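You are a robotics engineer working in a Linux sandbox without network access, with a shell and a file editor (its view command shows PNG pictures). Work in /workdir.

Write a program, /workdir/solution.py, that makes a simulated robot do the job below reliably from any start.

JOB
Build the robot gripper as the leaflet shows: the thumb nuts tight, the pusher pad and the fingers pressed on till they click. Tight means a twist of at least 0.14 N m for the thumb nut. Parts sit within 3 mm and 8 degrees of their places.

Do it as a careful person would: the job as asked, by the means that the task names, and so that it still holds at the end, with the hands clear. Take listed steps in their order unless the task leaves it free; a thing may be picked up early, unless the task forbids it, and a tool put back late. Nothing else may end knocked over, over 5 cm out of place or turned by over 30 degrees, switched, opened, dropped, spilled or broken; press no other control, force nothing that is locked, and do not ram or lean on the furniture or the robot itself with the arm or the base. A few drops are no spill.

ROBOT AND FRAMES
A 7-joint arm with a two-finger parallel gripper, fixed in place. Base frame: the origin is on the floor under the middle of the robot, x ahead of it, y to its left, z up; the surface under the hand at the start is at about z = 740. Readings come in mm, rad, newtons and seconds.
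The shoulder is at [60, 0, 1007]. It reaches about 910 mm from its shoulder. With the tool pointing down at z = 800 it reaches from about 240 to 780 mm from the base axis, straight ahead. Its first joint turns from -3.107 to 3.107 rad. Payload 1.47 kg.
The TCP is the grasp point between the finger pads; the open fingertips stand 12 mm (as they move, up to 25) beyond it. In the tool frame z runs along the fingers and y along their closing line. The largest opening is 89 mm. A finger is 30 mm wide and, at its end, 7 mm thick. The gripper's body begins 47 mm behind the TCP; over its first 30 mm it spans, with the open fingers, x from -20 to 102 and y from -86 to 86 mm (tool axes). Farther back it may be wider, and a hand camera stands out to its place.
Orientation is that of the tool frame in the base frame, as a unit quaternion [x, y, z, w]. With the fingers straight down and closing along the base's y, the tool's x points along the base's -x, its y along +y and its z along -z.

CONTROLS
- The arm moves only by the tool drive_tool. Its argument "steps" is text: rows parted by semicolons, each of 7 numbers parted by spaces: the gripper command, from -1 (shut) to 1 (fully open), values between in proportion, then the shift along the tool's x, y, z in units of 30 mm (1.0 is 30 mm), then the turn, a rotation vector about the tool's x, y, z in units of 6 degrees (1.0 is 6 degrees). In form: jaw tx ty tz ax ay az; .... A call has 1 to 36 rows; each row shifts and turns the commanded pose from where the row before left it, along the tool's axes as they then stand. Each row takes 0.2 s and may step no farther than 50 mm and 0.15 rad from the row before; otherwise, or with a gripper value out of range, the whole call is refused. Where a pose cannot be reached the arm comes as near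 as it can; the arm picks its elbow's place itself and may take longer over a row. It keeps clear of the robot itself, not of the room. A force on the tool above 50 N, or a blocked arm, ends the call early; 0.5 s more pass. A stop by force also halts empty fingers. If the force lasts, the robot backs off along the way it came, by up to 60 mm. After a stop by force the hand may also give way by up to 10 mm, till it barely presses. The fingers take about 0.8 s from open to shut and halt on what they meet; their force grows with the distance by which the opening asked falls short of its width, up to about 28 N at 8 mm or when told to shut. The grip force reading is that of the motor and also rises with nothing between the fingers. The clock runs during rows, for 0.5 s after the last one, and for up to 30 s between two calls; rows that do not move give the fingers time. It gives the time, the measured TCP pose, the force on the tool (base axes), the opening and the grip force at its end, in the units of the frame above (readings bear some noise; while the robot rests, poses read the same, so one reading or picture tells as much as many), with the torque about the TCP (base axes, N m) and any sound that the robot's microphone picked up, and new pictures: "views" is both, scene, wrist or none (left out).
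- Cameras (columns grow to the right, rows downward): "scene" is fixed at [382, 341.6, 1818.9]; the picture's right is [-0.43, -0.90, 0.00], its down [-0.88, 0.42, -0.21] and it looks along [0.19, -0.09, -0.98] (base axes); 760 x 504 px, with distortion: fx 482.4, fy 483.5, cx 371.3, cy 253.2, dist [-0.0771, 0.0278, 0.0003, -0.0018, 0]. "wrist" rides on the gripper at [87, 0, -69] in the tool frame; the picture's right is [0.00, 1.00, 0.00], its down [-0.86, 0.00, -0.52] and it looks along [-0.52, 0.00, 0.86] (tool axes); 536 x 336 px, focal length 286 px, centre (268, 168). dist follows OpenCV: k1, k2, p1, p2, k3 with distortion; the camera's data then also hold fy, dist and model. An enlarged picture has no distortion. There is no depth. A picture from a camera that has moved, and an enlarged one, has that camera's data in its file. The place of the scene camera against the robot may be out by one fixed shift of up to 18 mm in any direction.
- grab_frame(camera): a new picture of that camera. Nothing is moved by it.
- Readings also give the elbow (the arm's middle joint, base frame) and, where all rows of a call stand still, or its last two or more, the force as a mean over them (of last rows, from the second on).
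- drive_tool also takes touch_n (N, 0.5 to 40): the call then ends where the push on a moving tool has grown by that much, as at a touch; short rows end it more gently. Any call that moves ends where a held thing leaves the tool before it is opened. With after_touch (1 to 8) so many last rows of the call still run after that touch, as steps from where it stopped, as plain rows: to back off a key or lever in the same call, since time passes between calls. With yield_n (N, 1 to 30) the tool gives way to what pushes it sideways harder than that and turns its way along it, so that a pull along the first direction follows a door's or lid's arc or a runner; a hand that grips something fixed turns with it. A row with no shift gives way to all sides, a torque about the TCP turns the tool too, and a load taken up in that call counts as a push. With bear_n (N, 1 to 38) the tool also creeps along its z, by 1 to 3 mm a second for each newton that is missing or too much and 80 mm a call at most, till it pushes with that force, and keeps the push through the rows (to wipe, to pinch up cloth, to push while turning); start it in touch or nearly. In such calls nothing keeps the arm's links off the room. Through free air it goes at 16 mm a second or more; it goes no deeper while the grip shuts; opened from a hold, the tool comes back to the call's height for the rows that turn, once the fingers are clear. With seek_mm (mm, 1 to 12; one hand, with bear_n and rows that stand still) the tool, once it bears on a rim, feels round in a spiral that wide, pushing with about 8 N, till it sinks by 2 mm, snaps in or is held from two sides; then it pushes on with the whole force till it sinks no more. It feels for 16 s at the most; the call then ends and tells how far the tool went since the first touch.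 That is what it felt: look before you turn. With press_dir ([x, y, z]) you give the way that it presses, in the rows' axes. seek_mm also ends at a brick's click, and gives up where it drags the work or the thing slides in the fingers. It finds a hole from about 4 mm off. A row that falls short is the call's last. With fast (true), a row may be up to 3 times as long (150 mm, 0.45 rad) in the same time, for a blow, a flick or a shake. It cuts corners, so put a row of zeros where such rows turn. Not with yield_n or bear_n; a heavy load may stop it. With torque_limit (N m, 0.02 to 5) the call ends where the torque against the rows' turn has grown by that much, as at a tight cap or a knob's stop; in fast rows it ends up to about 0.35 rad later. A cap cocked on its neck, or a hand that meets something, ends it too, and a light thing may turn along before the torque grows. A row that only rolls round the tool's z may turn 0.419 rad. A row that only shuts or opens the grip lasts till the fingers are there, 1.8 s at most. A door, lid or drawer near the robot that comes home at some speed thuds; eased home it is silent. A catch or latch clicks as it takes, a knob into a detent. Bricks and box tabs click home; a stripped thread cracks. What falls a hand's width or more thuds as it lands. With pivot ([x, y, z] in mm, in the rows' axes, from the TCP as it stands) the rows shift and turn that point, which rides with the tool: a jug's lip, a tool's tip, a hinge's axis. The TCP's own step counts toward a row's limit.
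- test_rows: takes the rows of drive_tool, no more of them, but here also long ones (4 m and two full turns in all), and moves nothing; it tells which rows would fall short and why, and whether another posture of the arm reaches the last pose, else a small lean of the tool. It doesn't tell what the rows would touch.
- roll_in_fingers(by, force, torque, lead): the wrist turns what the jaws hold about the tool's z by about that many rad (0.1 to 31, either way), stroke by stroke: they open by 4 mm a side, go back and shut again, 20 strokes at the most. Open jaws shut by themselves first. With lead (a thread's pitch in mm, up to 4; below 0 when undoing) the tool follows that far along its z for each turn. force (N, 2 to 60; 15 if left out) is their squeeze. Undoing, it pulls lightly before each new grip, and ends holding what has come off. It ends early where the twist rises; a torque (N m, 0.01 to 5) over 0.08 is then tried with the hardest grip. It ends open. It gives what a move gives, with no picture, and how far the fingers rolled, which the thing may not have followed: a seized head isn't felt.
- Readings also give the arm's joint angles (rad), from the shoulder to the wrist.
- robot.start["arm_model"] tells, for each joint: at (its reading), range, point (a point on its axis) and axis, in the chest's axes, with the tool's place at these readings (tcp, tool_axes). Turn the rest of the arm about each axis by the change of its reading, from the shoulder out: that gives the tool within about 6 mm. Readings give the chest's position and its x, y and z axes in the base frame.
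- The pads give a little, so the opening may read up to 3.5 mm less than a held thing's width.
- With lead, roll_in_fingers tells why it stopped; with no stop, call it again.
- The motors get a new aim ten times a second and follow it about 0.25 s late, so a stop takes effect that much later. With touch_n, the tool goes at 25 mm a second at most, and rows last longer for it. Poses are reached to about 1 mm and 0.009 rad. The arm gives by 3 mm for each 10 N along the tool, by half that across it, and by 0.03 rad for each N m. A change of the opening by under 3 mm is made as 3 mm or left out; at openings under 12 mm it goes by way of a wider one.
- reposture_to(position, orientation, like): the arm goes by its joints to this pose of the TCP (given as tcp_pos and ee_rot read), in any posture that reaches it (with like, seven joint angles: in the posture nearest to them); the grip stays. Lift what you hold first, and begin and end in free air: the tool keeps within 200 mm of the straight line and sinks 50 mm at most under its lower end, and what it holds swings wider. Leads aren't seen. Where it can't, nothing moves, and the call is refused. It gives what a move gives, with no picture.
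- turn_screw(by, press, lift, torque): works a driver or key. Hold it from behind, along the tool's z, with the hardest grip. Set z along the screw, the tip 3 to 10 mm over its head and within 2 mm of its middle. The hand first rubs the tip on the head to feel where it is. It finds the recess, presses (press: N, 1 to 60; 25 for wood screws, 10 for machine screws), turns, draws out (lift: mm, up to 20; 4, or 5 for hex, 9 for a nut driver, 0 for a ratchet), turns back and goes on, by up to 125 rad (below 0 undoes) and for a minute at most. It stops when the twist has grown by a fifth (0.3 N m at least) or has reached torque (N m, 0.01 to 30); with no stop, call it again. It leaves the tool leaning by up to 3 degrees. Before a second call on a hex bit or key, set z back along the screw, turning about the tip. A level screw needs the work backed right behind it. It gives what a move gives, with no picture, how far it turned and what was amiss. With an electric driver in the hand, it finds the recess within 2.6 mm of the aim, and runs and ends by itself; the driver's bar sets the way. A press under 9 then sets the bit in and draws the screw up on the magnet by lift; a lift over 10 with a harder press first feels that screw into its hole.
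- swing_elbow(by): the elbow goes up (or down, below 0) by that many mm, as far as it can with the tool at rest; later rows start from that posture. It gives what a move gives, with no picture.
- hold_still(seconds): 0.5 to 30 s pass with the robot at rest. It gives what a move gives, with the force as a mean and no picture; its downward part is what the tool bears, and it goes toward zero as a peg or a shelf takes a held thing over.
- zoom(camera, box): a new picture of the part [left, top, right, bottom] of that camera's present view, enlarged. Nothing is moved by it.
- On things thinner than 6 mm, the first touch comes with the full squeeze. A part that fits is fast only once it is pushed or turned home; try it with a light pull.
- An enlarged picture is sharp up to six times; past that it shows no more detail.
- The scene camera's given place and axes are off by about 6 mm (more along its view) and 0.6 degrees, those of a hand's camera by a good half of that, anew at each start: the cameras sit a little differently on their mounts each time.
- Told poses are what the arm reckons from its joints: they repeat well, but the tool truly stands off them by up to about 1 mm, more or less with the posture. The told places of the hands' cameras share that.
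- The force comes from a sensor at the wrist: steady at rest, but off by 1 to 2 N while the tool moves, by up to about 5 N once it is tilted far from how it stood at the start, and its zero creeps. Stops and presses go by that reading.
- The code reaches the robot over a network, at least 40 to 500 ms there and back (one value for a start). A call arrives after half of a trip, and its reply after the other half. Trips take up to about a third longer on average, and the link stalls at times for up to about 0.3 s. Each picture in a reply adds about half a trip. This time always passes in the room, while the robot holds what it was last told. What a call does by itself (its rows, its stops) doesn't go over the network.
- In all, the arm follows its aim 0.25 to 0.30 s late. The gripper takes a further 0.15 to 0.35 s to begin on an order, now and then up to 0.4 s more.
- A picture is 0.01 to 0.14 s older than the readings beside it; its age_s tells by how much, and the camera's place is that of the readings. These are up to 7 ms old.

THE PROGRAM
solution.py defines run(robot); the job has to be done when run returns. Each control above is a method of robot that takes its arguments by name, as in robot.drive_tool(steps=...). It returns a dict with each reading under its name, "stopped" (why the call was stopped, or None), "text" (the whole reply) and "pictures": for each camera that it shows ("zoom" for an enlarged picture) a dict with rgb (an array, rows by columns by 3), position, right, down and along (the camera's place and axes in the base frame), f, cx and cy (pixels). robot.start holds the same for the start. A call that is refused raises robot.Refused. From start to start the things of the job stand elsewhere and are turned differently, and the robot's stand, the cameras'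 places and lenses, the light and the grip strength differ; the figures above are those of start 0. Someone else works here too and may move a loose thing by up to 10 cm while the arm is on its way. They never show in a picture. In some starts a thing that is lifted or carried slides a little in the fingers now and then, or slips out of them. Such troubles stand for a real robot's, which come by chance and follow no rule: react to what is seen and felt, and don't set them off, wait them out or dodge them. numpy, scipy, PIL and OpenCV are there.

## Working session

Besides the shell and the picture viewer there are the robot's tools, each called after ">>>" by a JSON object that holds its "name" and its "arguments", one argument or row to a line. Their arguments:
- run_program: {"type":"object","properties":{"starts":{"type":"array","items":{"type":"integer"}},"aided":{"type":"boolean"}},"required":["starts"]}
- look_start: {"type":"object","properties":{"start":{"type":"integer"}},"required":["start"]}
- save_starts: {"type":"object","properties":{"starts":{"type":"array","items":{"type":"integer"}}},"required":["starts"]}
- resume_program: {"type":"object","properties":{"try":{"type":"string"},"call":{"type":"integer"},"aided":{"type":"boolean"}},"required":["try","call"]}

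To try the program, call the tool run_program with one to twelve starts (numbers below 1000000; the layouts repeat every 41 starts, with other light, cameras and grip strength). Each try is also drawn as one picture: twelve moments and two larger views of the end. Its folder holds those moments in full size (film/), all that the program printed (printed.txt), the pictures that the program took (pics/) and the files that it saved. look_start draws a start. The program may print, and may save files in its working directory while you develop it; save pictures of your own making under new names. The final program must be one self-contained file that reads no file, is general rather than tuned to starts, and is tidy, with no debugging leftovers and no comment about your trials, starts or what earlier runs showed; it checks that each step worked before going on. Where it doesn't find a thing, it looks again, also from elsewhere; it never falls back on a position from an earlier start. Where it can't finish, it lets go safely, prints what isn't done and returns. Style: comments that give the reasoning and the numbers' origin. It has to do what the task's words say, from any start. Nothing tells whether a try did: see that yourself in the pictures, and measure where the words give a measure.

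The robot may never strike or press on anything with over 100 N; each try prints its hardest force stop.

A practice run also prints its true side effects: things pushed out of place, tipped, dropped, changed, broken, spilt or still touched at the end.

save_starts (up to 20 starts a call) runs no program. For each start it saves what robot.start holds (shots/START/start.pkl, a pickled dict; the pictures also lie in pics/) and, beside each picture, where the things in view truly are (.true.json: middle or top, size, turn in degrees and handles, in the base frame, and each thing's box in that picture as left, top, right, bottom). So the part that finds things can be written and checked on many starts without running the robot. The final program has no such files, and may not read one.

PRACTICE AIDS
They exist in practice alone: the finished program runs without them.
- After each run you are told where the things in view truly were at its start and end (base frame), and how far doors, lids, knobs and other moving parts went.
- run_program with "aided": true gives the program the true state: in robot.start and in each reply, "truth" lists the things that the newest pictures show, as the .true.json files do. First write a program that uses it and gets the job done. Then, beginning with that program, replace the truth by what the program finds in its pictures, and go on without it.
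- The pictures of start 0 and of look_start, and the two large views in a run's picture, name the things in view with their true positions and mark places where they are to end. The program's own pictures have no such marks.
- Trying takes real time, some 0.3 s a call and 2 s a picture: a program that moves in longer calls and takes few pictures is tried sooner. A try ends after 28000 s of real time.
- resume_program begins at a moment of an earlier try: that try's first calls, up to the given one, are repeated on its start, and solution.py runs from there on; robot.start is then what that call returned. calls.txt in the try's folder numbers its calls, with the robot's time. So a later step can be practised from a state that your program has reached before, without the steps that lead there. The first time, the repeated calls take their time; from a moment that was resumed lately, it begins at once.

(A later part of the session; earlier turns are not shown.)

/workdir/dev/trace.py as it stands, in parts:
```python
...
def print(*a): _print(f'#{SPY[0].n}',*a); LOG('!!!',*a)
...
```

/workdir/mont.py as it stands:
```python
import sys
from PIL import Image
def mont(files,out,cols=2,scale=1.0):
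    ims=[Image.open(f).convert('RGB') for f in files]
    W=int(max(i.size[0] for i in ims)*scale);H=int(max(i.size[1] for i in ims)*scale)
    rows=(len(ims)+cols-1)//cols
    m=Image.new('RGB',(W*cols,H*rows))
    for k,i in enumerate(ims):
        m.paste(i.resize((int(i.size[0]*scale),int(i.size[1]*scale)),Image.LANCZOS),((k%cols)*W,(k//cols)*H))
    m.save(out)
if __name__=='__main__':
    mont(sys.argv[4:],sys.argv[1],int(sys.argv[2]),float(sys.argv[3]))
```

View /workdir/runs/058_start31/film.png

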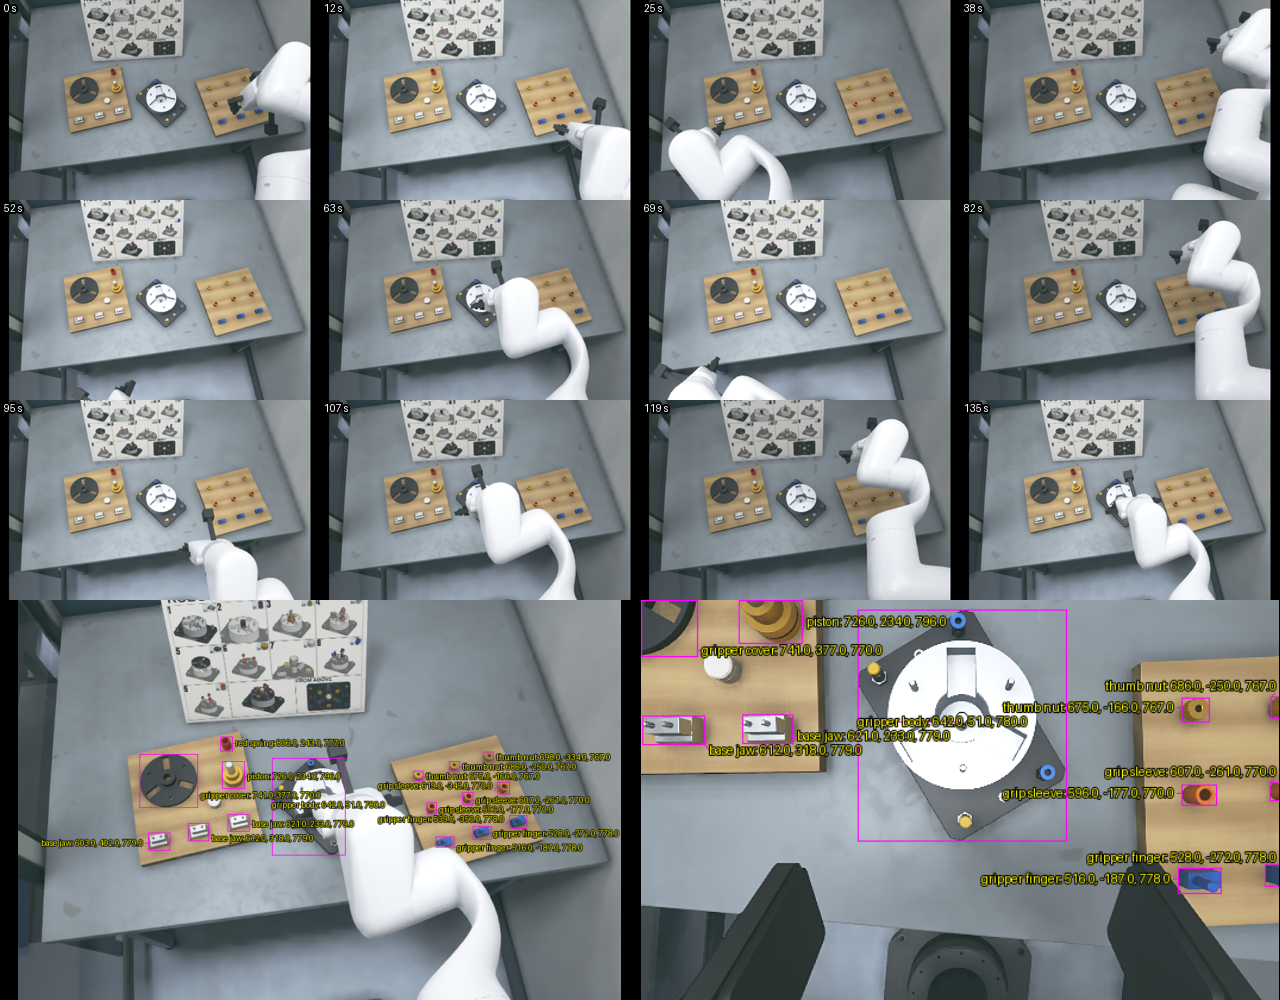

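View /workdir/runs/058_start35/film.png

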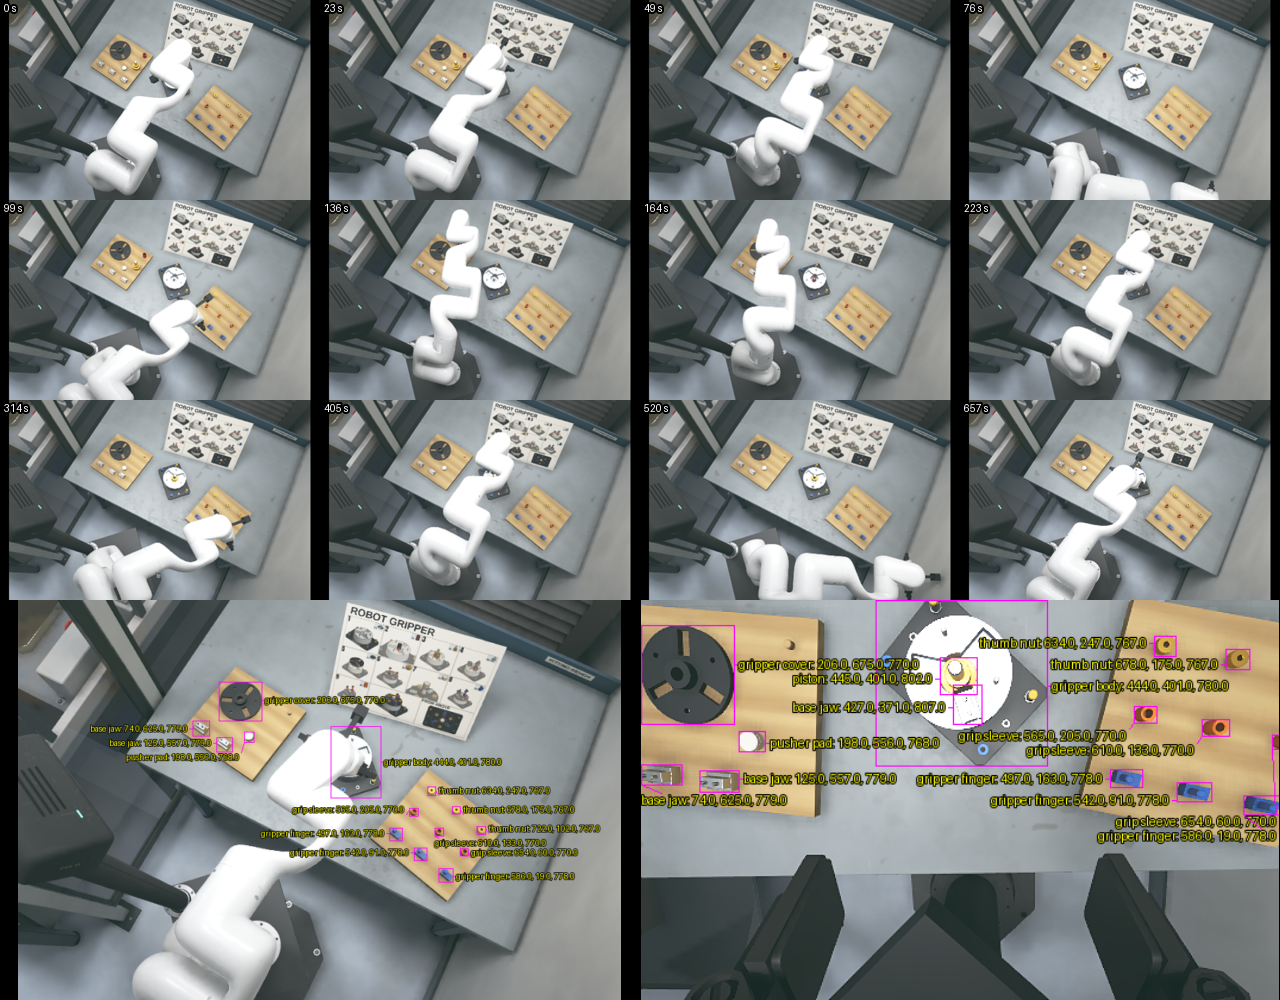

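View /workdir/runs/058_start32/film.png

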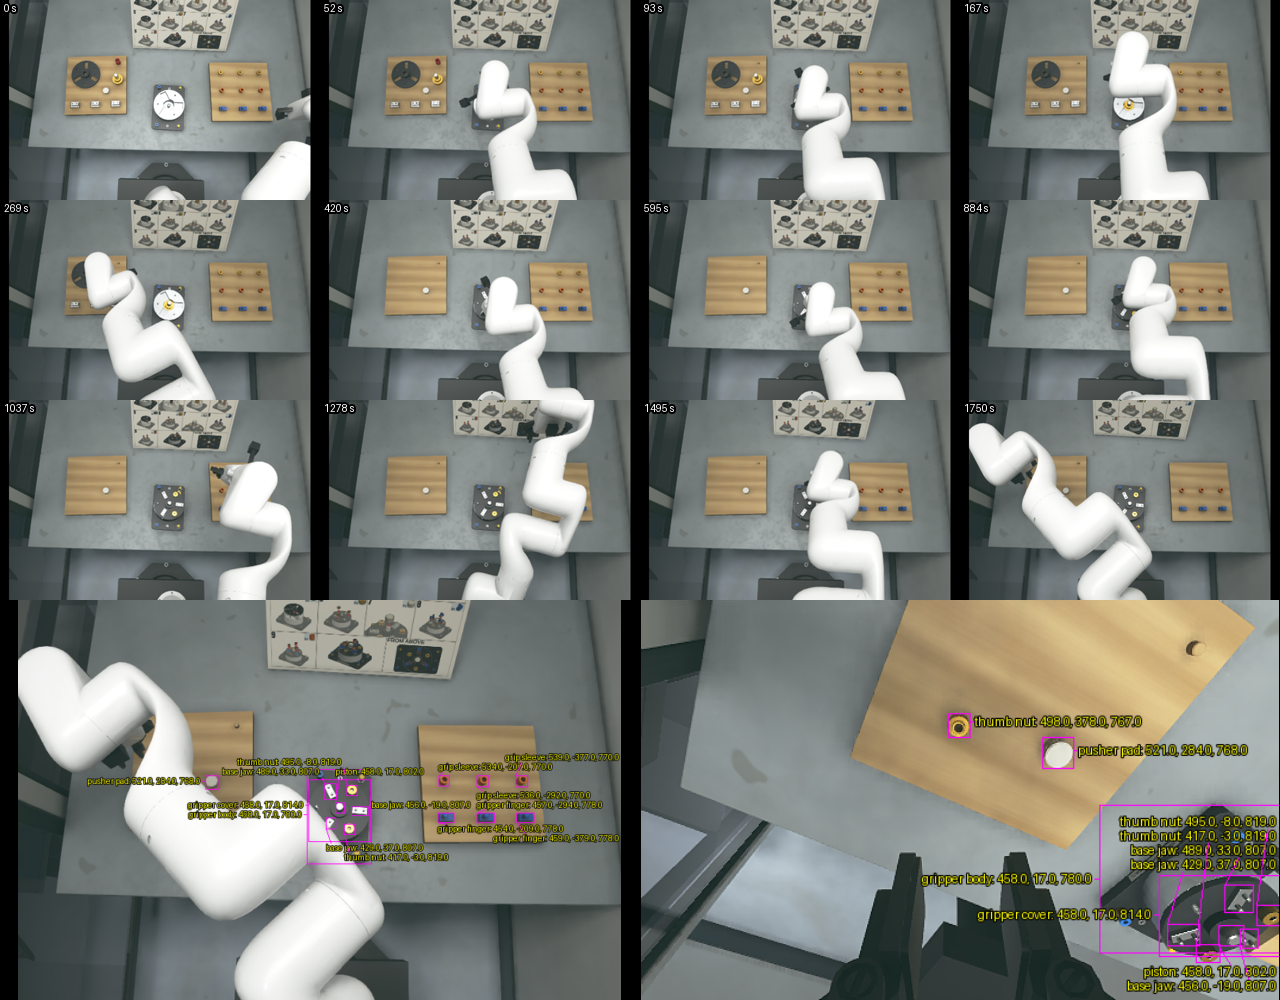

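```bash
cd /workdir && cat runs/058_start35/calls.txt | awk '{printf "%s %s %s %s| ", $1,$2,$4,$5} END{print ""}' | cut -c1-7000; grep -n -i "stop" runs/058_start35/calls.txt | head; cat runs/058_start35/pics/000_wrist.json; ls shots | head -100; ls
```

```text
1 3.7 reposture_to | 2 5.8 drive_tool | 3 6.0 zoom | 4 8.7 drive_tool | 5 8.9 zoom | 6 11.6 drive_tool | 7 11.8 zoom | 8 14.0 drive_tool | 9 14.2 zoom | 10 16.9 drive_tool | 11 17.1 zoom | 12 19.7 drive_tool | 13 20.0 zoom | 14 22.6 drive_tool | 15 22.9 zoom | 16 25.1 drive_tool | 17 25.2 zoom | 18 28.1 drive_tool | 19 28.3 zoom | 20 31.1 drive_tool | 21 31.3 zoom | 22 33.5 drive_tool | 23 33.8 zoom | 24 41.7 drive_tool | 25 42.0 zoom | 26 44.5 drive_tool | 27 44.7 zoom | 28 49.0 drive_tool | 29 49.2 zoom | 30 56.5 drive_tool | 31 56.7 zoom | 32 59.0 drive_tool | 33 63.2 drive_tool | 34 63.4 zoom | 35 65.6 reposture_to | 36 67.7 drive_tool | 37 67.9 zoom | 38 70.5 drive_tool | 39 70.8 zoom | 40 73.4 drive_tool | 41 73.6 zoom | 42 75.9 drive_tool | 43 76.1 zoom | 44 78.8 drive_tool | 45 79.0 zoom | 46 81.6 drive_tool | 47 81.8 zoom | 48 84.5 drive_tool | 49 84.7 zoom | 50 86.9 drive_tool | 51 87.1 zoom | 52 89.9 drive_tool | 53 90.2 zoom | 54 93.0 drive_tool | 55 93.2 zoom | 56 95.4 drive_tool | 57 95.6 zoom | 58 98.5 reposture_to | 59 100.9 drive_tool | 60 101.1 zoom | 61 103.5 drive_tool | 62 103.7 zoom | 63 106.2 drive_tool | 64 106.4 zoom | 65 108.6 drive_tool | 66 108.8 zoom | 67 111.2 drive_tool | 68 111.4 zoom | 69 113.9 drive_tool | 70 114.1 zoom | 71 116.6 drive_tool | 72 116.8 zoom | 73 119.0 drive_tool | 74 119.2 zoom | 75 121.9 drive_tool | 76 122.1 zoom | 77 124.8 drive_tool | 78 125.0 zoom | 79 127.7 drive_tool | 80 127.8 zoom | 81 135.7 drive_tool | 82 135.9 zoom | 83 139.9 drive_tool | 84 141.5 drive_tool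 | 85 143.2 drive_tool | 86 146.3 drive_tool | 87 146.6 zoom | 88 146.9 zoom | 89 148.4 drive_tool | 90 150.0 drive_tool | 91 153.7 drive_tool | 92 155.0 drive_tool | 93 156.3 drive_tool | 94 158.1 drive_tool | 95 159.4 drive_tool | 96 159.7 zoom | 97 164.4 drive_tool | 98 164.6 zoom | 99 168.7 drive_tool | 100 170.1 drive_tool | 101 171.6 drive_tool | 102 174.8 drive_tool | 103 175.1 zoom | 104 175.3 zoom | 105 176.8 drive_tool | 106 178.4 drive_tool | 107 183.9 drive_tool | 108 185.2 drive_tool | 109 186.6 drive_tool | 110 188.4 drive_tool | 111 189.8 drive_tool | 112 189.9 zoom | 113 211.7 drive_tool | 114 211.9 zoom | 115 215.7 drive_tool | 116 217.2 drive_tool | 117 220.9 drive_tool | 118 221.1 zoom | 119 221.5 zoom | 120 223.3 drive_tool | 121 225.1 reposture_to | 122 227.3 drive_tool | 123 227.5 zoom | 124 230.2 drive_tool | 125 230.4 zoom | 126 233.0 drive_tool | 127 233.3 zoom | 128 235.6 drive_tool | 129 235.8 zoom | 130 238.4 drive_tool | 131 238.6 zoom | 132 241.3 drive_tool | 133 241.5 zoom | 134 244.2 drive_tool | 135 244.4 zoom | 136 246.7 drive_tool | 137 246.9 zoom | 138 249.8 drive_tool | 139 250.0 zoom | 140 252.8 drive_tool | 141 253.0 zoom | 142 255.1 drive_tool | 143 255.3 zoom | 144 261.5 drive_tool | 145 261.7 zoom | 146 297.5 drive_tool | 147 297.8 zoom | 148 299.3 drive_tool | 149 299.5 zoom | 150 301.4 reposture_to | 151 303.8 drive_tool | 152 304.0 zoom | 153 306.4 drive_tool | 154 306.6 zoom | 155 309.1 drive_tool | 156 309.3 zoom | 157 311.5 drive_tool | 158 311.7 zoom | 159 314.2 drive_tool | 160 314.4 zoom | 161 316.8 drive_tool | 162 317.0 zoom | 163 319.4 drive_tool | 164 319.6 zoom | 165 321.8 drive_tool | 166 322.2 zoom | 167 324.9 drive_tool | 168 325.2 zoom | 169 327.9 drive_tool | 170 328.1 zoom | 171 330.7 drive_tool | 172 330.9 zoom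 | 173 357.8 drive_tool | 174 358.0 zoom | 175 362.1 drive_tool | 176 363.5 drive_tool | 177 365.2 drive_tool | 178 368.9 drive_tool | 179 369.1 zoom | 180 369.5 zoom | 181 371.0 drive_tool | 182 372.7 drive_tool | 183 376.1 drive_tool | 184 377.4 drive_tool | 185 378.7 drive_tool | 186 380.5 drive_tool | 187 381.8 drive_tool | 188 382.0 zoom | 189 405.2 drive_tool | 190 408.1 drive_tool | 191 408.4 zoom | 192 410.2 reposture_to | 193 412.4 drive_tool | 194 412.6 zoom | 195 415.2 drive_tool | 196 415.5 zoom | 197 418.1 drive_tool | 198 418.3 zoom | 199 420.6 drive_tool | 200 420.8 zoom | 201 423.4 drive_tool | 202 423.7 zoom | 203 426.3 drive_tool | 204 426.6 zoom | 205 429.2 drive_tool | 206 429.4 zoom | 207 431.6 drive_tool | 208 431.8 zoom | 209 434.6 drive_tool | 210 434.9 zoom | 211 437.7 drive_tool | 212 437.9 zoom | 213 440.1 drive_tool | 214 440.2 zoom | 215 446.5 drive_tool | 216 446.7 zoom | 217 457.1 drive_tool | 218 457.3 zoom | 219 490.1 drive_tool | 220 490.3 zoom | 221 519.9 drive_tool | 222 520.1 zoom | 223 526.1 drive_tool | 224 526.3 zoom | 225 530.8 drive_tool | 226 531.0 zoom | 227 532.5 reposture_to | 228 534.9 drive_tool | 229 535.1 zoom | 230 537.5 drive_tool | 231 537.8 zoom | 232 540.2 drive_tool | 233 540.4 zoom | 234 542.6 drive_tool | 235 542.8 zoom | 236 545.3 drive_tool | 237 545.5 zoom | 238 547.9 drive_tool | 239 548.1 zoom | 240 550.6 drive_tool | 241 550.8 zoom | 242 553.0 drive_tool | 243 553.2 zoom | 244 555.9 drive_tool | 245 556.0 zoom | 246 558.7 drive_tool | 247 558.9 zoom | 248 561.5 drive_tool | 249 561.7 zoom | 250 593.6 reposture_to | 251 595.4 drive_tool | 252 595.5 zoom | 253 598.0 drive_tool | 254 598.2 zoom | 255 600.7 drive_tool | 256 600.9 zoom | 257 603.1 drive_tool | 258 603.3 zoom | 259 605.7 drive_tool | 260 605.9 zoom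 | 261 608.4 drive_tool | 262 608.6 zoom | 263 611.0 drive_tool | 264 611.2 zoom | 265 613.4 drive_tool | 266 613.6 zoom | 267 616.2 drive_tool | 268 616.5 zoom | 269 619.1 drive_tool | 270 619.4 zoom | 271 621.4 drive_tool | 272 621.7 zoom | 273 656.3 drive_tool | 274 656.5 zoom | 
{"position": [300.8, 284.3, 1169.4], "right": [-0.002, 1.0, 0.0014], "down": [0.855, 0.0009, 0.5187], "along": [0.5187, 0.0023, -0.855], "f": 285.8, "cx": 268.0, "cy": 168.0, "age_s": 0.031}0
1
10
11
12
13
14
15
16
17
18
19
2
3
4
5
6
7
8
9
__pycache__
dev
mk.sh
mont.py
pics
runs
shots
solution.py
src
src_v015
src_v019
src_v025
src_v028
src_v032
src_v044
src_v047
src_v049
src_v052
src_v057
start0
```

>>> {"name": "save_starts", "arguments": {
  "starts": [30,31,32,33,34,35,36,37,38,39,40,76,117,72,113]
}}

```text
shots/30: start.pkl, pics/000_scene.true.json, pics/000_wrist.true.json
shots/31: start.pkl, pics/000_scene.true.json, pics/000_wrist.true.json
shots/32: start.pkl, pics/000_scene.true.json, pics/000_wrist.true.json
shots/33: start.pkl, pics/000_scene.true.json, pics/000_wrist.true.json
shots/34: start.pkl, pics/000_scene.true.json, pics/000_wrist.true.json
shots/35: start.pkl, pics/000_scene.true.json, pics/000_wrist.true.json
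shots/36: start.pkl, pics/000_scene.true.json, pics/000_wrist.true.json
shots/37: start.pkl, pics/000_scene.true.json, pics/000_wrist.true.json
shots/38: start.pkl, pics/000_scene.true.json, pics/000_wrist.true.json
shots/39: start.pkl, pics/000_scene.true.json, pics/000_wrist.true.json
shots/40: start.pkl, pics/000_scene.true.json, pics/000_wrist.true.json
shots/76: start.pkl, pics/000_scene.true.json, pics/000_wrist.true.json
shots/117: start.pkl, pics/000_scene.true.json, pics/000_wrist.true.json
shots/72: start.pkl, pics/000_scene.true.json, pics/000_wrist.true.json
shots/113: start.pkl, pics/000_scene.true.json, pics/000_wrist.true.json
```

```bash
cd /workdir && cat > dev/lay.py <<'E'
import pickle,json,glob,numpy as np,os
for s in sorted(map(int,os.listdir('shots'))):
    d=pickle.load(open(f'shots/{s}/start.pkl','rb'))
    t=json.load(open(f'shots/{s}/pics/000_scene.true.json'))
    things=t if isinstance(t,list) else t.get('things',t)
    if s==0: print(d.keys()); print(things[0])
    B=[];R=[];body=None
    for o in things:
        p=o.get('middle') or o.get('top')
        if 'board' in o['name'] or 'leaflet' in o['name']: continue
        b=np.degrees(np.arctan2(p[1],p[0]-60)); B.append(b); R.append(np.hypot(p[0]-60,p[1]))
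        if 'body' in o['name']: body=round(b)
    tp=np.array(d['tcp_pos']); sc=d['pictures']['scene']
    al=np.array(sc['along']); pos=np.array(sc['position']); g=pos+al*(740-pos[2])/al[2]
    print(s,len(B),'bear',round(min(B)),round(max(B)),'r',round(min(R)),round(max(R)),'body',body,'tcp',tp.round(),round(np.degrees(np.arctan2(tp[1],tp[0]-60))),np.round(d['ee_rot'],2),'scene',pos.round(),g.round(),round(np.degrees(np.arctan2(g[1],g[0]-60))))
E
python3 dev/lay.py
```

```text
dict_keys(['stopped', 'text', 'clock', 'tcp_pos', 'ee_rot', 'ft_force', 'ft_torque', 'gripper_width', 'finger_force', 'joint angles', 'elbow', 'chest position', 'chest axes', 'pictures', 'arm_model'])
{'name': 'gripper body', 'centre': [655.0, 87.0, 780.0], 'size': [192.0, 132.0, 81.0], 'yaw': -36.0, 'tilt': 0, 'foot_top_z': [740.0, 821.0], 'box': [389, 152, 458, 241]}Traceback (most recent call last):
  File "/workdir/dev/lay.py", line 11, in <module>
    b=np.degrees(np.arctan2(p[1],p[0]-60)); B.append(b); R.append(np.hypot(p[0]-60,p[1]))
                            ~^^^
TypeError: 'NoneType' object is not subscriptable
```

View /workdir/shots/35/pics/000_scene.png

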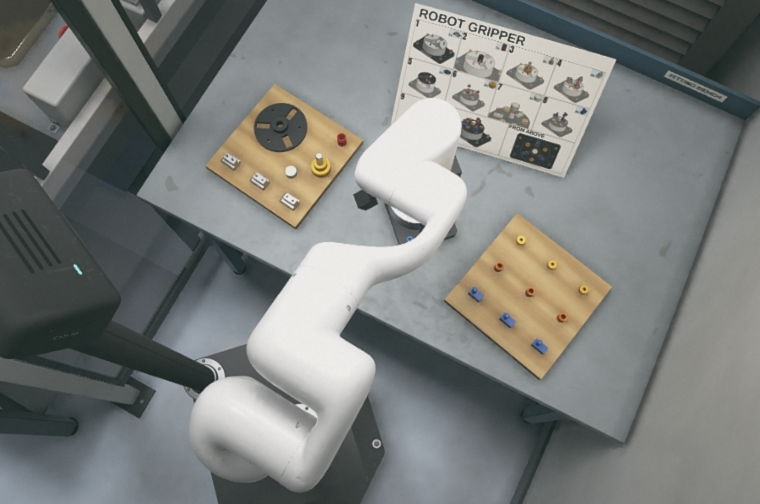

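```bash
cd /workdir && sed -i "s/o.get('middle') or o.get('top')/o['centre']/" dev/lay.py && python3 dev/lay.py; ls runs/049_start20/pics | head -3
```

```text
dict_keys(['stopped', 'text', 'clock', 'tcp_pos', 'ee_rot', 'ft_force', 'ft_torque', 'gripper_width', 'finger_force', 'joint angles', 'elbow', 'chest position', 'chest axes', 'pictures', 'arm_model'])
{'name': 'gripper body', 'centre': [655.0, 87.0, 780.0], 'size': [192.0, 132.0, 81.0], 'yaw': -36.0, 'tilt': 0, 'foot_top_z': [740.0, 821.0], 'box': [389, 152, 458, 241]}
0 16 bear -32 46 r 511 795 body 8 tcp [ 396.  -14. 1094.] -2 [0. 1. 0. 0.] scene [ 382.  342. 1819.] [588. 243. 740.] 25
1 16 bear -41 54 r 383 709 body 9 tcp [ 240.  295. 1002.] 59 [0. 1. 0. 0.] scene [  90. -301. 1712.] [536. 115. 740.] 14
2 16 bear -30 51 r 384 739 body 18 tcp [ 334.  350. 1052.] 52 [0. 1. 0. 0.] scene [ 155.   24. 2120.] [450. 192. 740.] 26
3 16 bear -41 51 r 431 670 body 8 tcp [ 416.  133. 1017.] 20 [0. 1. 0. 0.] scene [ 192.   53. 1824.] [539. 135. 740.] 16
4 16 bear -42 44 r 482 698 body 3 tcp [ 369. -360. 1080.] -49 [0. 1. 0. 0.] scene [  -4.  140. 1498.] [ 818. -113.  740.] -9
5 16 bear -45 34 r 500 729 body -8 tcp [ 490.  -65. 1032.] -9 [ 0.  1. -0.  0.] scene [ 223. -484. 1283.] [327.  -9. 740.] -2
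6 16 bear -44 40 r 483 716 body 1 tcp [ 440. -142.  998.] -21 [0. 1. 0. 0.] scene [ 371.   38. 1841.] [551.  45. 740.] 5
7 16 bear -45 41 r 452 703 body -4 tcp [ 375.  113. 1105.] 20 [0. 1. 0. 0.] scene [  26. -432. 1606.] [657. -25. 740.] -2
8 16 bear -35 44 r 460 760 body 9 tcp [ 445.  128. 1008.] 18 [-0.  1.  0.  0.] scene [ 357.   80. 1813.] [539. 111. 740.] 13
9 16 bear -33 53 r 399 683 body 15 tcp [ 417.  202. 1024.] 29 [0. 1. 0. 0.] scene [ 232.  154. 1802.] [506. 166. 740.] 20
10 16 bear -42 43 r 491 687 body 2 tcp [ 349. -367. 1003.] -52 [0. 1. 0. 0.] scene [ 307.   56. 1844.] [555.  48. 740.] 6
11 16 bear -46 47 r 423 685 body -1 tcp [ 444. -296. 1009.] -38 [0. 1. 0. 0.] scene [ 133.  127. 1764.] [502.  62. 740.] 8
12 16 bear -44 36 r 486 726 body -1 tcp [ 421.  159. 1002.] 24 [0. 1. 0. 0.] scene [ 395.   80. 1812.] [505. -29. 740.] -4
13 16 bear -48 48 r 360 655 body 7 tcp [ 439. -147. 1005.] -21 [0. 1. 0. 0.] scene [-2.00e+00 -1.95e+02  2.10e+03] [418. 117. 740.] 18
14 16 bear -45 41 r 479 673 body -1 tcp [ 438. -150. 1030.] -22 [ 0.  1. -0.  0.] scene [ 365. -296. 1779.] [494.  24. 740.] 3
15 16 bear -41 54 r 346 618 body 9 tcp [ 313. -259. 1010.] -46 [0. 1. 0. 0.] scene [ 202.   18. 1802.] [450. 191. 740.] 26
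16 16 bear -37 38 r 532 754 body 0 tcp [ 364.  122. 1045.] 22 [ 0.  1.  0. -0.] scene [  99. -457. 1562.] [719.  38. 740.] 3
17 16 bear -43 50 r 408 669 body 8 tcp [ 451.  284. 1034.] 36 [-0.  1. -0.  0.] scene [ 247.   88. 1823.] [464. 114. 740.] 16
18 16 bear -47 44 r 410 636 body 3 tcp [ 388.   53. 1091.] 9 [ 0.  1. -0.  0.] scene [ 286.  -18. 1812.] [481. 100. 740.] 13
19 16 bear -36 49 r 380 724 body 12 tcp [ 374.  272. 1079.] 41 [0. 1. 0. 0.] scene [-181.  644. 1189.] [805. -20. 740.] -2
30 16 bear -40 51 r 367 639 body 5 tcp [ 463.  214. 1040.] 28 [0. 1. 0. 0.] scene [-310.  474. 1167.] [1008.  -87.  740.] -5
31 16 bear -37 37 r 493 785 body 5 tcp [ 468. -181. 1077.] -24 [0. 1. 0. 0.] scene [ 254.  124. 1749.] [647.  67. 740.] 6
32 16 bear -44 46 r 400 673 body 3 tcp [ 385. -368. 1024.] -49 [0. 1. 0. 0.] scene [ 239.   59. 1809.] [504.  67. 740.] 9
33 16 bear -42 50 r 418 648 body 10 tcp [ 404.  290. 1086.] 40 [0. 1. 0. 0.] scene [ 186. -109. 1812.] [422. 135. 740.] 20
34 16 bear -49 38 r 467 718 body -4 tcp [ 406.  184. 1044.] 28 [ 0.  1. -0.  0.] scene [ 152. -488. 1690.] [584. -12. 740.] -1
35 16 bear 2 89 r 466 691 body 46 tcp [ 387.  284. 1099.] 41 [-0.  1.  0.  0.] scene [ 195.  -56. 2113.] [324. 340. 740.] 52
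36 16 bear -43 43 r 404 634 body -1 tcp [ 429.  318. 1036.] 41 [-0.  1.  0.  0.] scene [  55. -377. 1612.] [548.  35. 740.] 4
37 16 bear -49 51 r 296 602 body 7 tcp [ 398. -236. 1048.] -35 [-0.  1.  0.  0.] scene [ 174.  106. 1773.] [444.  91. 740.] 13
38 16 bear -41 39 r 449 715 body -1 tcp [ 405.  -95. 1042.] -15 [0. 1. 0. 0.] scene [ 162.  -60. 2149.] [536. 117. 740.] 14
39 16 bear -37 46 r 430 698 body 6 tcp [ 433.  310. 1040.] 40 [0. 1. 0. 0.] scene [ 108. -377. 1581.] [610.  73. 740.] 8
40 16 bear -36 41 r 520 718 body 2 tcp [ 455. -280. 1028.] -35 [0. 1. 0. 0.] scene [ 400.   60. 1800.] [602.  41. 740.] 4
72 16 bear -37 37 r 493 785 body 5 tcp [ 350. -348. 1063.] -50 [0. 1. 0. 0.] scene [ 433.   56. 1820.] [577.  88. 740.] 10
76 16 bear 2 89 r 466 691 body 46 tcp [ 458.   96. 1028.] 14 [-0.  1.  0.  0.] scene [  34.  327. 1776.] [339. 304. 740.] 47
113 16 bear -37 37 r 493 785 body 5 tcp [ 382. -206. 1064.] -33 [-0.  1. -0. -0.] scene [ 333.    6. 1781.] [675. 150. 740.] 14
117 16 bear 2 89 r 466 691 body 46 tcp [ 429.  317. 1021.] 41 [ 0.  1. -0.  0.] scene [ 205.   56. 2146.] [320. 324. 740.] 51
000_scene.json
000_scene.png
000_wrist.json
```

>>> {"name": "save_starts", "arguments": {
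  "starts": [20,21,22,23,24,25,26,27,28,29]
}}

```text
shots/20: start.pkl, pics/000_scene.true.json, pics/000_wrist.true.json
shots/21: start.pkl, pics/000_scene.true.json, pics/000_wrist.true.json
shots/22: start.pkl, pics/000_scene.true.json, pics/000_wrist.true.json
shots/23: start.pkl, pics/000_scene.true.json, pics/000_wrist.true.json
shots/24: start.pkl, pics/000_scene.true.json, pics/000_wrist.true.json
shots/25: start.pkl, pics/000_scene.true.json, pics/000_wrist.true.json
shots/26: start.pkl, pics/000_scene.true.json, pics/000_wrist.true.json
shots/27: start.pkl, pics/000_scene.true.json, pics/000_wrist.true.json
shots/28: start.pkl, pics/000_scene.true.json, pics/000_wrist.true.json
shots/29: start.pkl, pics/000_scene.true.json, pics/000_wrist.true.json
```

```bash
cd /workdir && python3 - <<'E'
import json,glob,numpy as np
for s in (35,):
    fs=sorted(glob.glob(f'runs/058_start{s}/pics/*_zoom.json'))
    for f in fs[:11]+fs[-13:]:
        j=json.load(open(f)); p=np.array(j['position'])
        print(f[-13:-5],p,round(np.degrees(np.arctan2(p[1],p[0]-60)),1),round(np.hypot(p[0]-60,p[1])))
E
cd runs/058_start31/pics; python3 /workdir/mont.py /workdir/pics/m.png 3 0.7 016_zoom.png 029_zoom.png 032_zoom.png 065_zoom.png 098_zoom.png 026_zoom.png; ls | tail -5; cd ../../058_start32; awk '{printf "%s %s %s| ", $1,$2,substr($4,1,5)} END{print ""}' calls.txt | tr '|' '\n' | sed -n 400,825p | tr '\n' '|'
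```

```text
004_zoom [ 379.   287.3 1161.7] 42.0 429
006_zoom [ 487.8   45.4 1159.9] 6.1 430
009_zoom [ 432.1 -214.4 1160.2] -30.0 429
011_zoom [ 547.9 -304.5 1161.3] -32.0 575
014_zoom [ 630.8  -70.4 1161.3] -7.0 575
016_zoom [ 603.   187.9 1160.5] 19.1 575
019_zoom [ 467.   406.6 1160.8] 45.0 575
021_zoom [ 592.3  477.  1160.7] 41.9 715
024_zoom [ 736.1  233.8 1161.4] 19.1 715
026_zoom [ 772.   -49.4 1161.3] -4.0 714
029_zoom [ 732.1 -164.8 1163.3] -13.8 692
289_zoom [ 686.2 -191.5 1161.6] -17.0 655
293_zoom [ 376.1  196.  1161. ] 31.8 372
295_zoom [ 429.9  -26.  1160.8] -4.0 371
297_zoom [ 344.4 -237.2 1160.7] -39.8 370
299_zoom [ 442.5 -344.6 1161. ] -42.0 515
301_zoom [ 553.6 -150.1 1160.5] -16.9 516
303_zoom [ 569.2   79.9 1160.1] 8.9 515
305_zoom [ 481.3  295.9 1160.2] 35.1 515
307_zoom [ 615.   346.5 1160.7] 32.0 654
309_zoom [ 707.5  102.2 1160.3] 9.0 656
311_zoom [ 695.3 -158.3 1160.6] -14.0 655
313_zoom [ 630.1 -268.1 1163.7] -25.2 630
316_zoom [ 412.1  327.6 1207. ] 42.9 481
093_zoom.png
096_zoom.json
096_zoom.png
098_zoom.json
098_zoom.png
 400 996.8 zoom| 401 1001.3 drive| 402 1001.6 zoom| 403 1007.6 drive| 404 1007.9 zoom| 405 1010.4 drive| 406 1013.1 drive| 407 1013.4 zoom| 408 1015.0 drive| 409 1015.4 zoom| 410 1017.5 drive| 411 1017.9 zoom| 412 1019.6 drive| 413 1019.9 zoom| 414 1022.1 drive| 415 1022.6 zoom| 416 1025.1 repos| 417 1027.5 drive| 418 1027.8 zoom| 419 1030.5 drive| 420 1030.9 zoom| 421 1033.5 drive| 422 1033.8 zoom| 423 1036.2 drive| 424 1036.6 zoom| 425 1039.2 drive| 426 1039.5 zoom| 427 1042.2 drive| 428 1042.5 zoom| 429 1045.1 drive| 430 1045.4 zoom| 431 1047.8 drive| 432 1048.1 zoom| 433 1051.0 drive| 434 1051.3 zoom| 435 1054.1 drive| 436 1054.4 zoom| 437 1057.2 drive| 438 1057.5 zoom| 439 1062.2 drive| 440 1062.5 zoom| 441 1065.0 drive|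 442 1067.6 drive| 443 1067.9 zoom| 444 1070.0 drive| 445 1070.3 zoom| 446 1074.4 drive| 447 1074.8 zoom| 448 1077.2 drive| 449 1080.3 drive| 450 1080.6 zoom| 451 1085.1 drive| 452 1087.4 drive| 453 1089.2 drive| 454 1089.6 zoom| 455 1090.2 zoom| 456 1092.2 drive| 457 1093.8 repos| 458 1096.1 drive| 459 1096.4 zoom| 460 1099.3 drive| 461 1099.6 zoom| 462 1102.5 drive| 463 1102.8 zoom| 464 1105.2 drive| 465 1105.5 zoom| 466 1108.3 drive| 467 1108.6 zoom| 468 1111.4 drive| 469 1111.7 zoom| 470 1114.5 drive| 471 1114.9 zoom| 472 1117.3 drive| 473 1117.6 zoom| 474 1120.6 drive| 475 1121.0 zoom| 476 1124.0 drive| 477 1124.4 zoom| 478 1127.4 drive| 479 1127.7 zoom| 480 1129.9 drive| 481 1130.2 zoom| 482 1132.9 drive| 483 1133.2 zoom| 484 1135.9 drive| 485 1136.3 zoom| 486 1140.8 drive| 487 1141.2 zoom| 488 1147.1 drive| 489 1147.5 zoom| 490 1149.7 drive| 491 1152.4 drive| 492 1152.7 zoom| 493 1154.8 drive| 494 1155.2 zoom| 495 1157.5 repos| 496 1160.0 drive| 497 1160.4 zoom| 498 1163.0 drive| 499 1163.3 zoom| 500 1165.9 drive| 501 1166.2 zoom| 502 1168.6 drive| 503 1169.0 zoom| 504 1171.6 drive| 505 1171.9 zoom| 506 1174.5 drive| 507 1174.8 zoom| 508 1177.4 drive| 509 1177.7 zoom| 510 1180.1 drive| 511 1180.5 zoom| 512 1183.3 drive| 513 1183.6 zoom| 514 1186.4 drive| 515 1186.7 zoom| 516 1189.5 drive| 517 1189.8 zoom| 518 1194.5 drive| 519 1194.8 zoom| 520 1197.2 drive| 521 1199.1 drive| 522 1199.4 zoom| 523 1204.0 drive| 524 1206.2 drive| 525 1208.1 drive| 526 1208.4 zoom| 527 1209.1 zoom| 528 1211.1 drive| 529 1212.6 repos| 530 1214.9 drive| 531 1215.2 zoom| 532 1218.0 drive| 533 1218.3 zoom| 534 1221.1 drive| 535 1221.4 zoom| 536 1223.8 drive| 537 1224.2 zoom| 538 1227.0 drive| 539 1227.4 zoom| 540 1230.2 drive| 541 1230.5 zoom| 542 1233.3 drive| 543 1233.7 zoom| 544 1236.1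 drive| 545 1236.3 zoom| 546 1239.3 drive| 547 1239.7 zoom| 548 1242.7 drive| 549 1243.0 zoom| 550 1246.0 drive| 551 1246.3 zoom| 552 1248.6 drive| 553 1248.9 zoom| 554 1251.7 drive| 555 1252.0 zoom| 556 1254.9 drive| 557 1255.2 zoom| 558 1259.9 drive| 559 1260.2 zoom| 560 1266.5 drive| 561 1267.0 zoom| 562 1269.5 drive| 563 1269.8 zoom| 564 1274.1 drive| 565 1274.5 zoom| 566 1278.1 repos| 567 1283.4 drive| 568 1283.8 zoom| 569 1285.8 drive| 570 1287.2 repos| 571 1293.4 drive| 572 1293.9 zoom| 573 1296.0 drive| 574 1299.9 drive| 575 1300.2 zoom| 576 1306.6 drive| 577 1306.9 zoom| 578 1309.3 drive| 579 1312.0 drive| 580 1312.3 zoom| 581 1317.5 drive| 582 1317.8 zoom| 583 1320.2 drive| 584 1322.9 drive| 585 1323.2 zoom| 586 1325.6 repos| 587 1328.1 drive| 588 1328.4 zoom| 589 1331.1 drive| 590 1331.5 zoom| 591 1334.1 drive| 592 1334.4 zoom| 593 1336.8 drive| 594 1337.1 zoom| 595 1339.8 drive| 596 1340.1 zoom| 597 1342.7 drive| 598 1343.0 zoom| 599 1345.7 drive| 600 1346.0 zoom| 601 1348.4 drive| 602 1348.7 zoom| 603 1351.6 drive| 604 1351.9 zoom| 605 1354.7 drive| 606 1355.0 zoom| 607 1357.8 drive| 608 1358.1 zoom| 609 1363.1 drive| 610 1363.5 zoom| 611 1366.3 drive| 612 1368.6 drive| 613 1370.5 drive| 614 1370.8 zoom| 615 1371.7 zoom| 616 1373.7 drive| 617 1375.2 repos| 618 1377.4 drive| 619 1377.7 zoom| 620 1380.5 drive| 621 1380.9 zoom| 622 1383.7 drive| 623 1384.0 zoom| 624 1386.4 drive| 625 1386.7 zoom| 626 1389.5 drive| 627 1389.9 zoom| 628 1392.7 drive| 629 1393.0 zoom| 630 1395.8 drive| 631 1396.1 zoom| 632 1398.5 drive| 633 1398.8 zoom| 634 1401.8 drive| 635 1402.1 zoom| 636 1405.1 drive| 637 1405.5 zoom| 638 1408.5 drive| 639 1408.8 zoom| 640 1411.1 drive| 641 1411.4 zoom| 642 1414.2 drive| 643 1414.5 zoom| 644 1417.3 drive| 645 1417.6 zoom| 646 1422.2 drive| 647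 1422.5 zoom| 648 1429.1 drive| 649 1429.4 zoom| 650 1431.9 drive| 651 1433.8 drive| 652 1434.1 zoom| 653 1438.8 drive| 654 1439.1 zoom| 655 1441.6 drive| 656 1444.3 drive| 657 1444.6 zoom| 658 1447.1 repos| 659 1449.5 drive| 660 1449.9 zoom| 661 1452.5 drive| 662 1452.8 zoom| 663 1455.4 drive| 664 1455.7 zoom| 665 1458.1 drive| 666 1458.4 zoom| 667 1461.1 drive| 668 1461.4 zoom| 669 1464.1 drive| 670 1464.4 zoom| 671 1467.0 drive| 672 1467.3 zoom| 673 1469.8 drive| 674 1470.1 zoom| 675 1472.9 drive| 676 1473.2 zoom| 677 1476.1 drive| 678 1476.4 zoom| 679 1479.2 drive| 680 1479.5 zoom| 681 1484.9 drive| 682 1485.2 zoom| 683 1487.7 drive| 684 1489.6 drive| 685 1489.9 zoom| 686 1494.6 drive| 687 1496.9 drive| 688 1498.7 drive| 689 1499.0 zoom| 690 1499.7 zoom| 691 1501.8 drive| 692 1503.3 repos| 693 1505.5 drive| 694 1505.8 zoom| 695 1508.7 drive| 696 1509.0 zoom| 697 1511.8 drive| 698 1512.1 zoom| 699 1514.6 drive| 700 1514.9 zoom| 701 1517.7 drive| 702 1518.0 zoom| 703 1520.8 drive| 704 1521.2 zoom| 705 1524.0 drive| 706 1524.3 zoom| 707 1526.7 drive| 708 1527.0 zoom| 709 1530.1 drive| 710 1530.4 zoom| 711 1533.4 drive| 712 1533.8 zoom| 713 1536.8 drive| 714 1537.1 zoom| 715 1539.4 drive| 716 1539.7 zoom| 717 1542.6 drive| 718 1542.9 zoom| 719 1545.9 drive| 720 1546.2 zoom| 721 1550.9 drive| 722 1551.2 zoom| 723 1556.7 drive| 724 1557.0 zoom| 725 1563.6 drive| 726 1563.9 zoom| 727 1566.4 drive| 728 1569.0 drive| 729 1569.4 zoom| 730 1572.4 drive| 731 1572.7 zoom| 732 1577.4 drive| 733 1577.8 zoom| 734 1580.2 drive| 735 1582.9 drive| 736 1583.3 zoom| 737 1585.7 repos| 738 1588.1 drive| 739 1588.5 zoom| 740 1591.1 drive| 741 1591.4 zoom| 742 1594.0 drive| 743 1594.4 zoom| 744 1596.8 drive| 745 1597.1 zoom| 746 1599.7 drive| 747 1600.1 zoom| 748 1602.7 drive| 749 1603.0 zoom|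 750 1605.6 drive| 751 1605.9 zoom| 752 1608.4 drive| 753 1608.7 zoom| 754 1611.6 drive| 755 1611.9 zoom| 756 1614.7 drive| 757 1615.0 zoom| 758 1617.8 drive| 759 1618.2 zoom| 760 1623.1 drive| 761 1623.4 zoom| 762 1625.3 drive| 763 1626.7 drive| 764 1629.2 drive| 765 1629.5 zoom| 766 1630.2 zoom| 767 1632.3 drive| 768 1633.8 repos| 769 1636.1 drive| 770 1636.5 zoom| 771 1639.3 drive| 772 1639.6 zoom| 773 1642.4 drive| 774 1642.7 zoom| 775 1645.2 drive| 776 1645.5 zoom| 777 1648.3 drive| 778 1648.7 zoom| 779 1651.5 drive| 780 1651.8 zoom| 781 1654.7 drive| 782 1654.9 zoom| 783 1657.4 drive| 784 1657.7 zoom| 785 1660.7 drive| 786 1661.0 zoom| 787 1664.0 drive| 788 1664.4 zoom| 789 1667.5 drive| 790 1667.8 zoom| 791 1671.5 drive| 792 1671.9 zoom| 793 1675.7 repos| 794 1681.8 drive| 795 1682.2 zoom| 796 1684.7 drive| 797 1686.3 repos| 798 1691.7 drive| 799 1692.0 zoom| 800 1694.5 drive| 801 1697.0 drive| 802 1697.3 zoom| 803 1701.5 drive| 804 1704.6 drive| 805 1707.4 drive| 806 1710.6 drive| 807 1712.6 drive| 808 1715.3 drive| 809 1717.9 drive| 810 1721.0 drive| 811 1723.0 drive| 812 1728.3 drive| 813 1729.8 drive| 814 1731.5 drive| 815 1733.1 drive| 816 1738.1 drive| 817 1742.4 drive| 818 1743.8 drive| 819 1745.3 drive| 820 1747.2 drive| 821 1749.6 drive| |
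```

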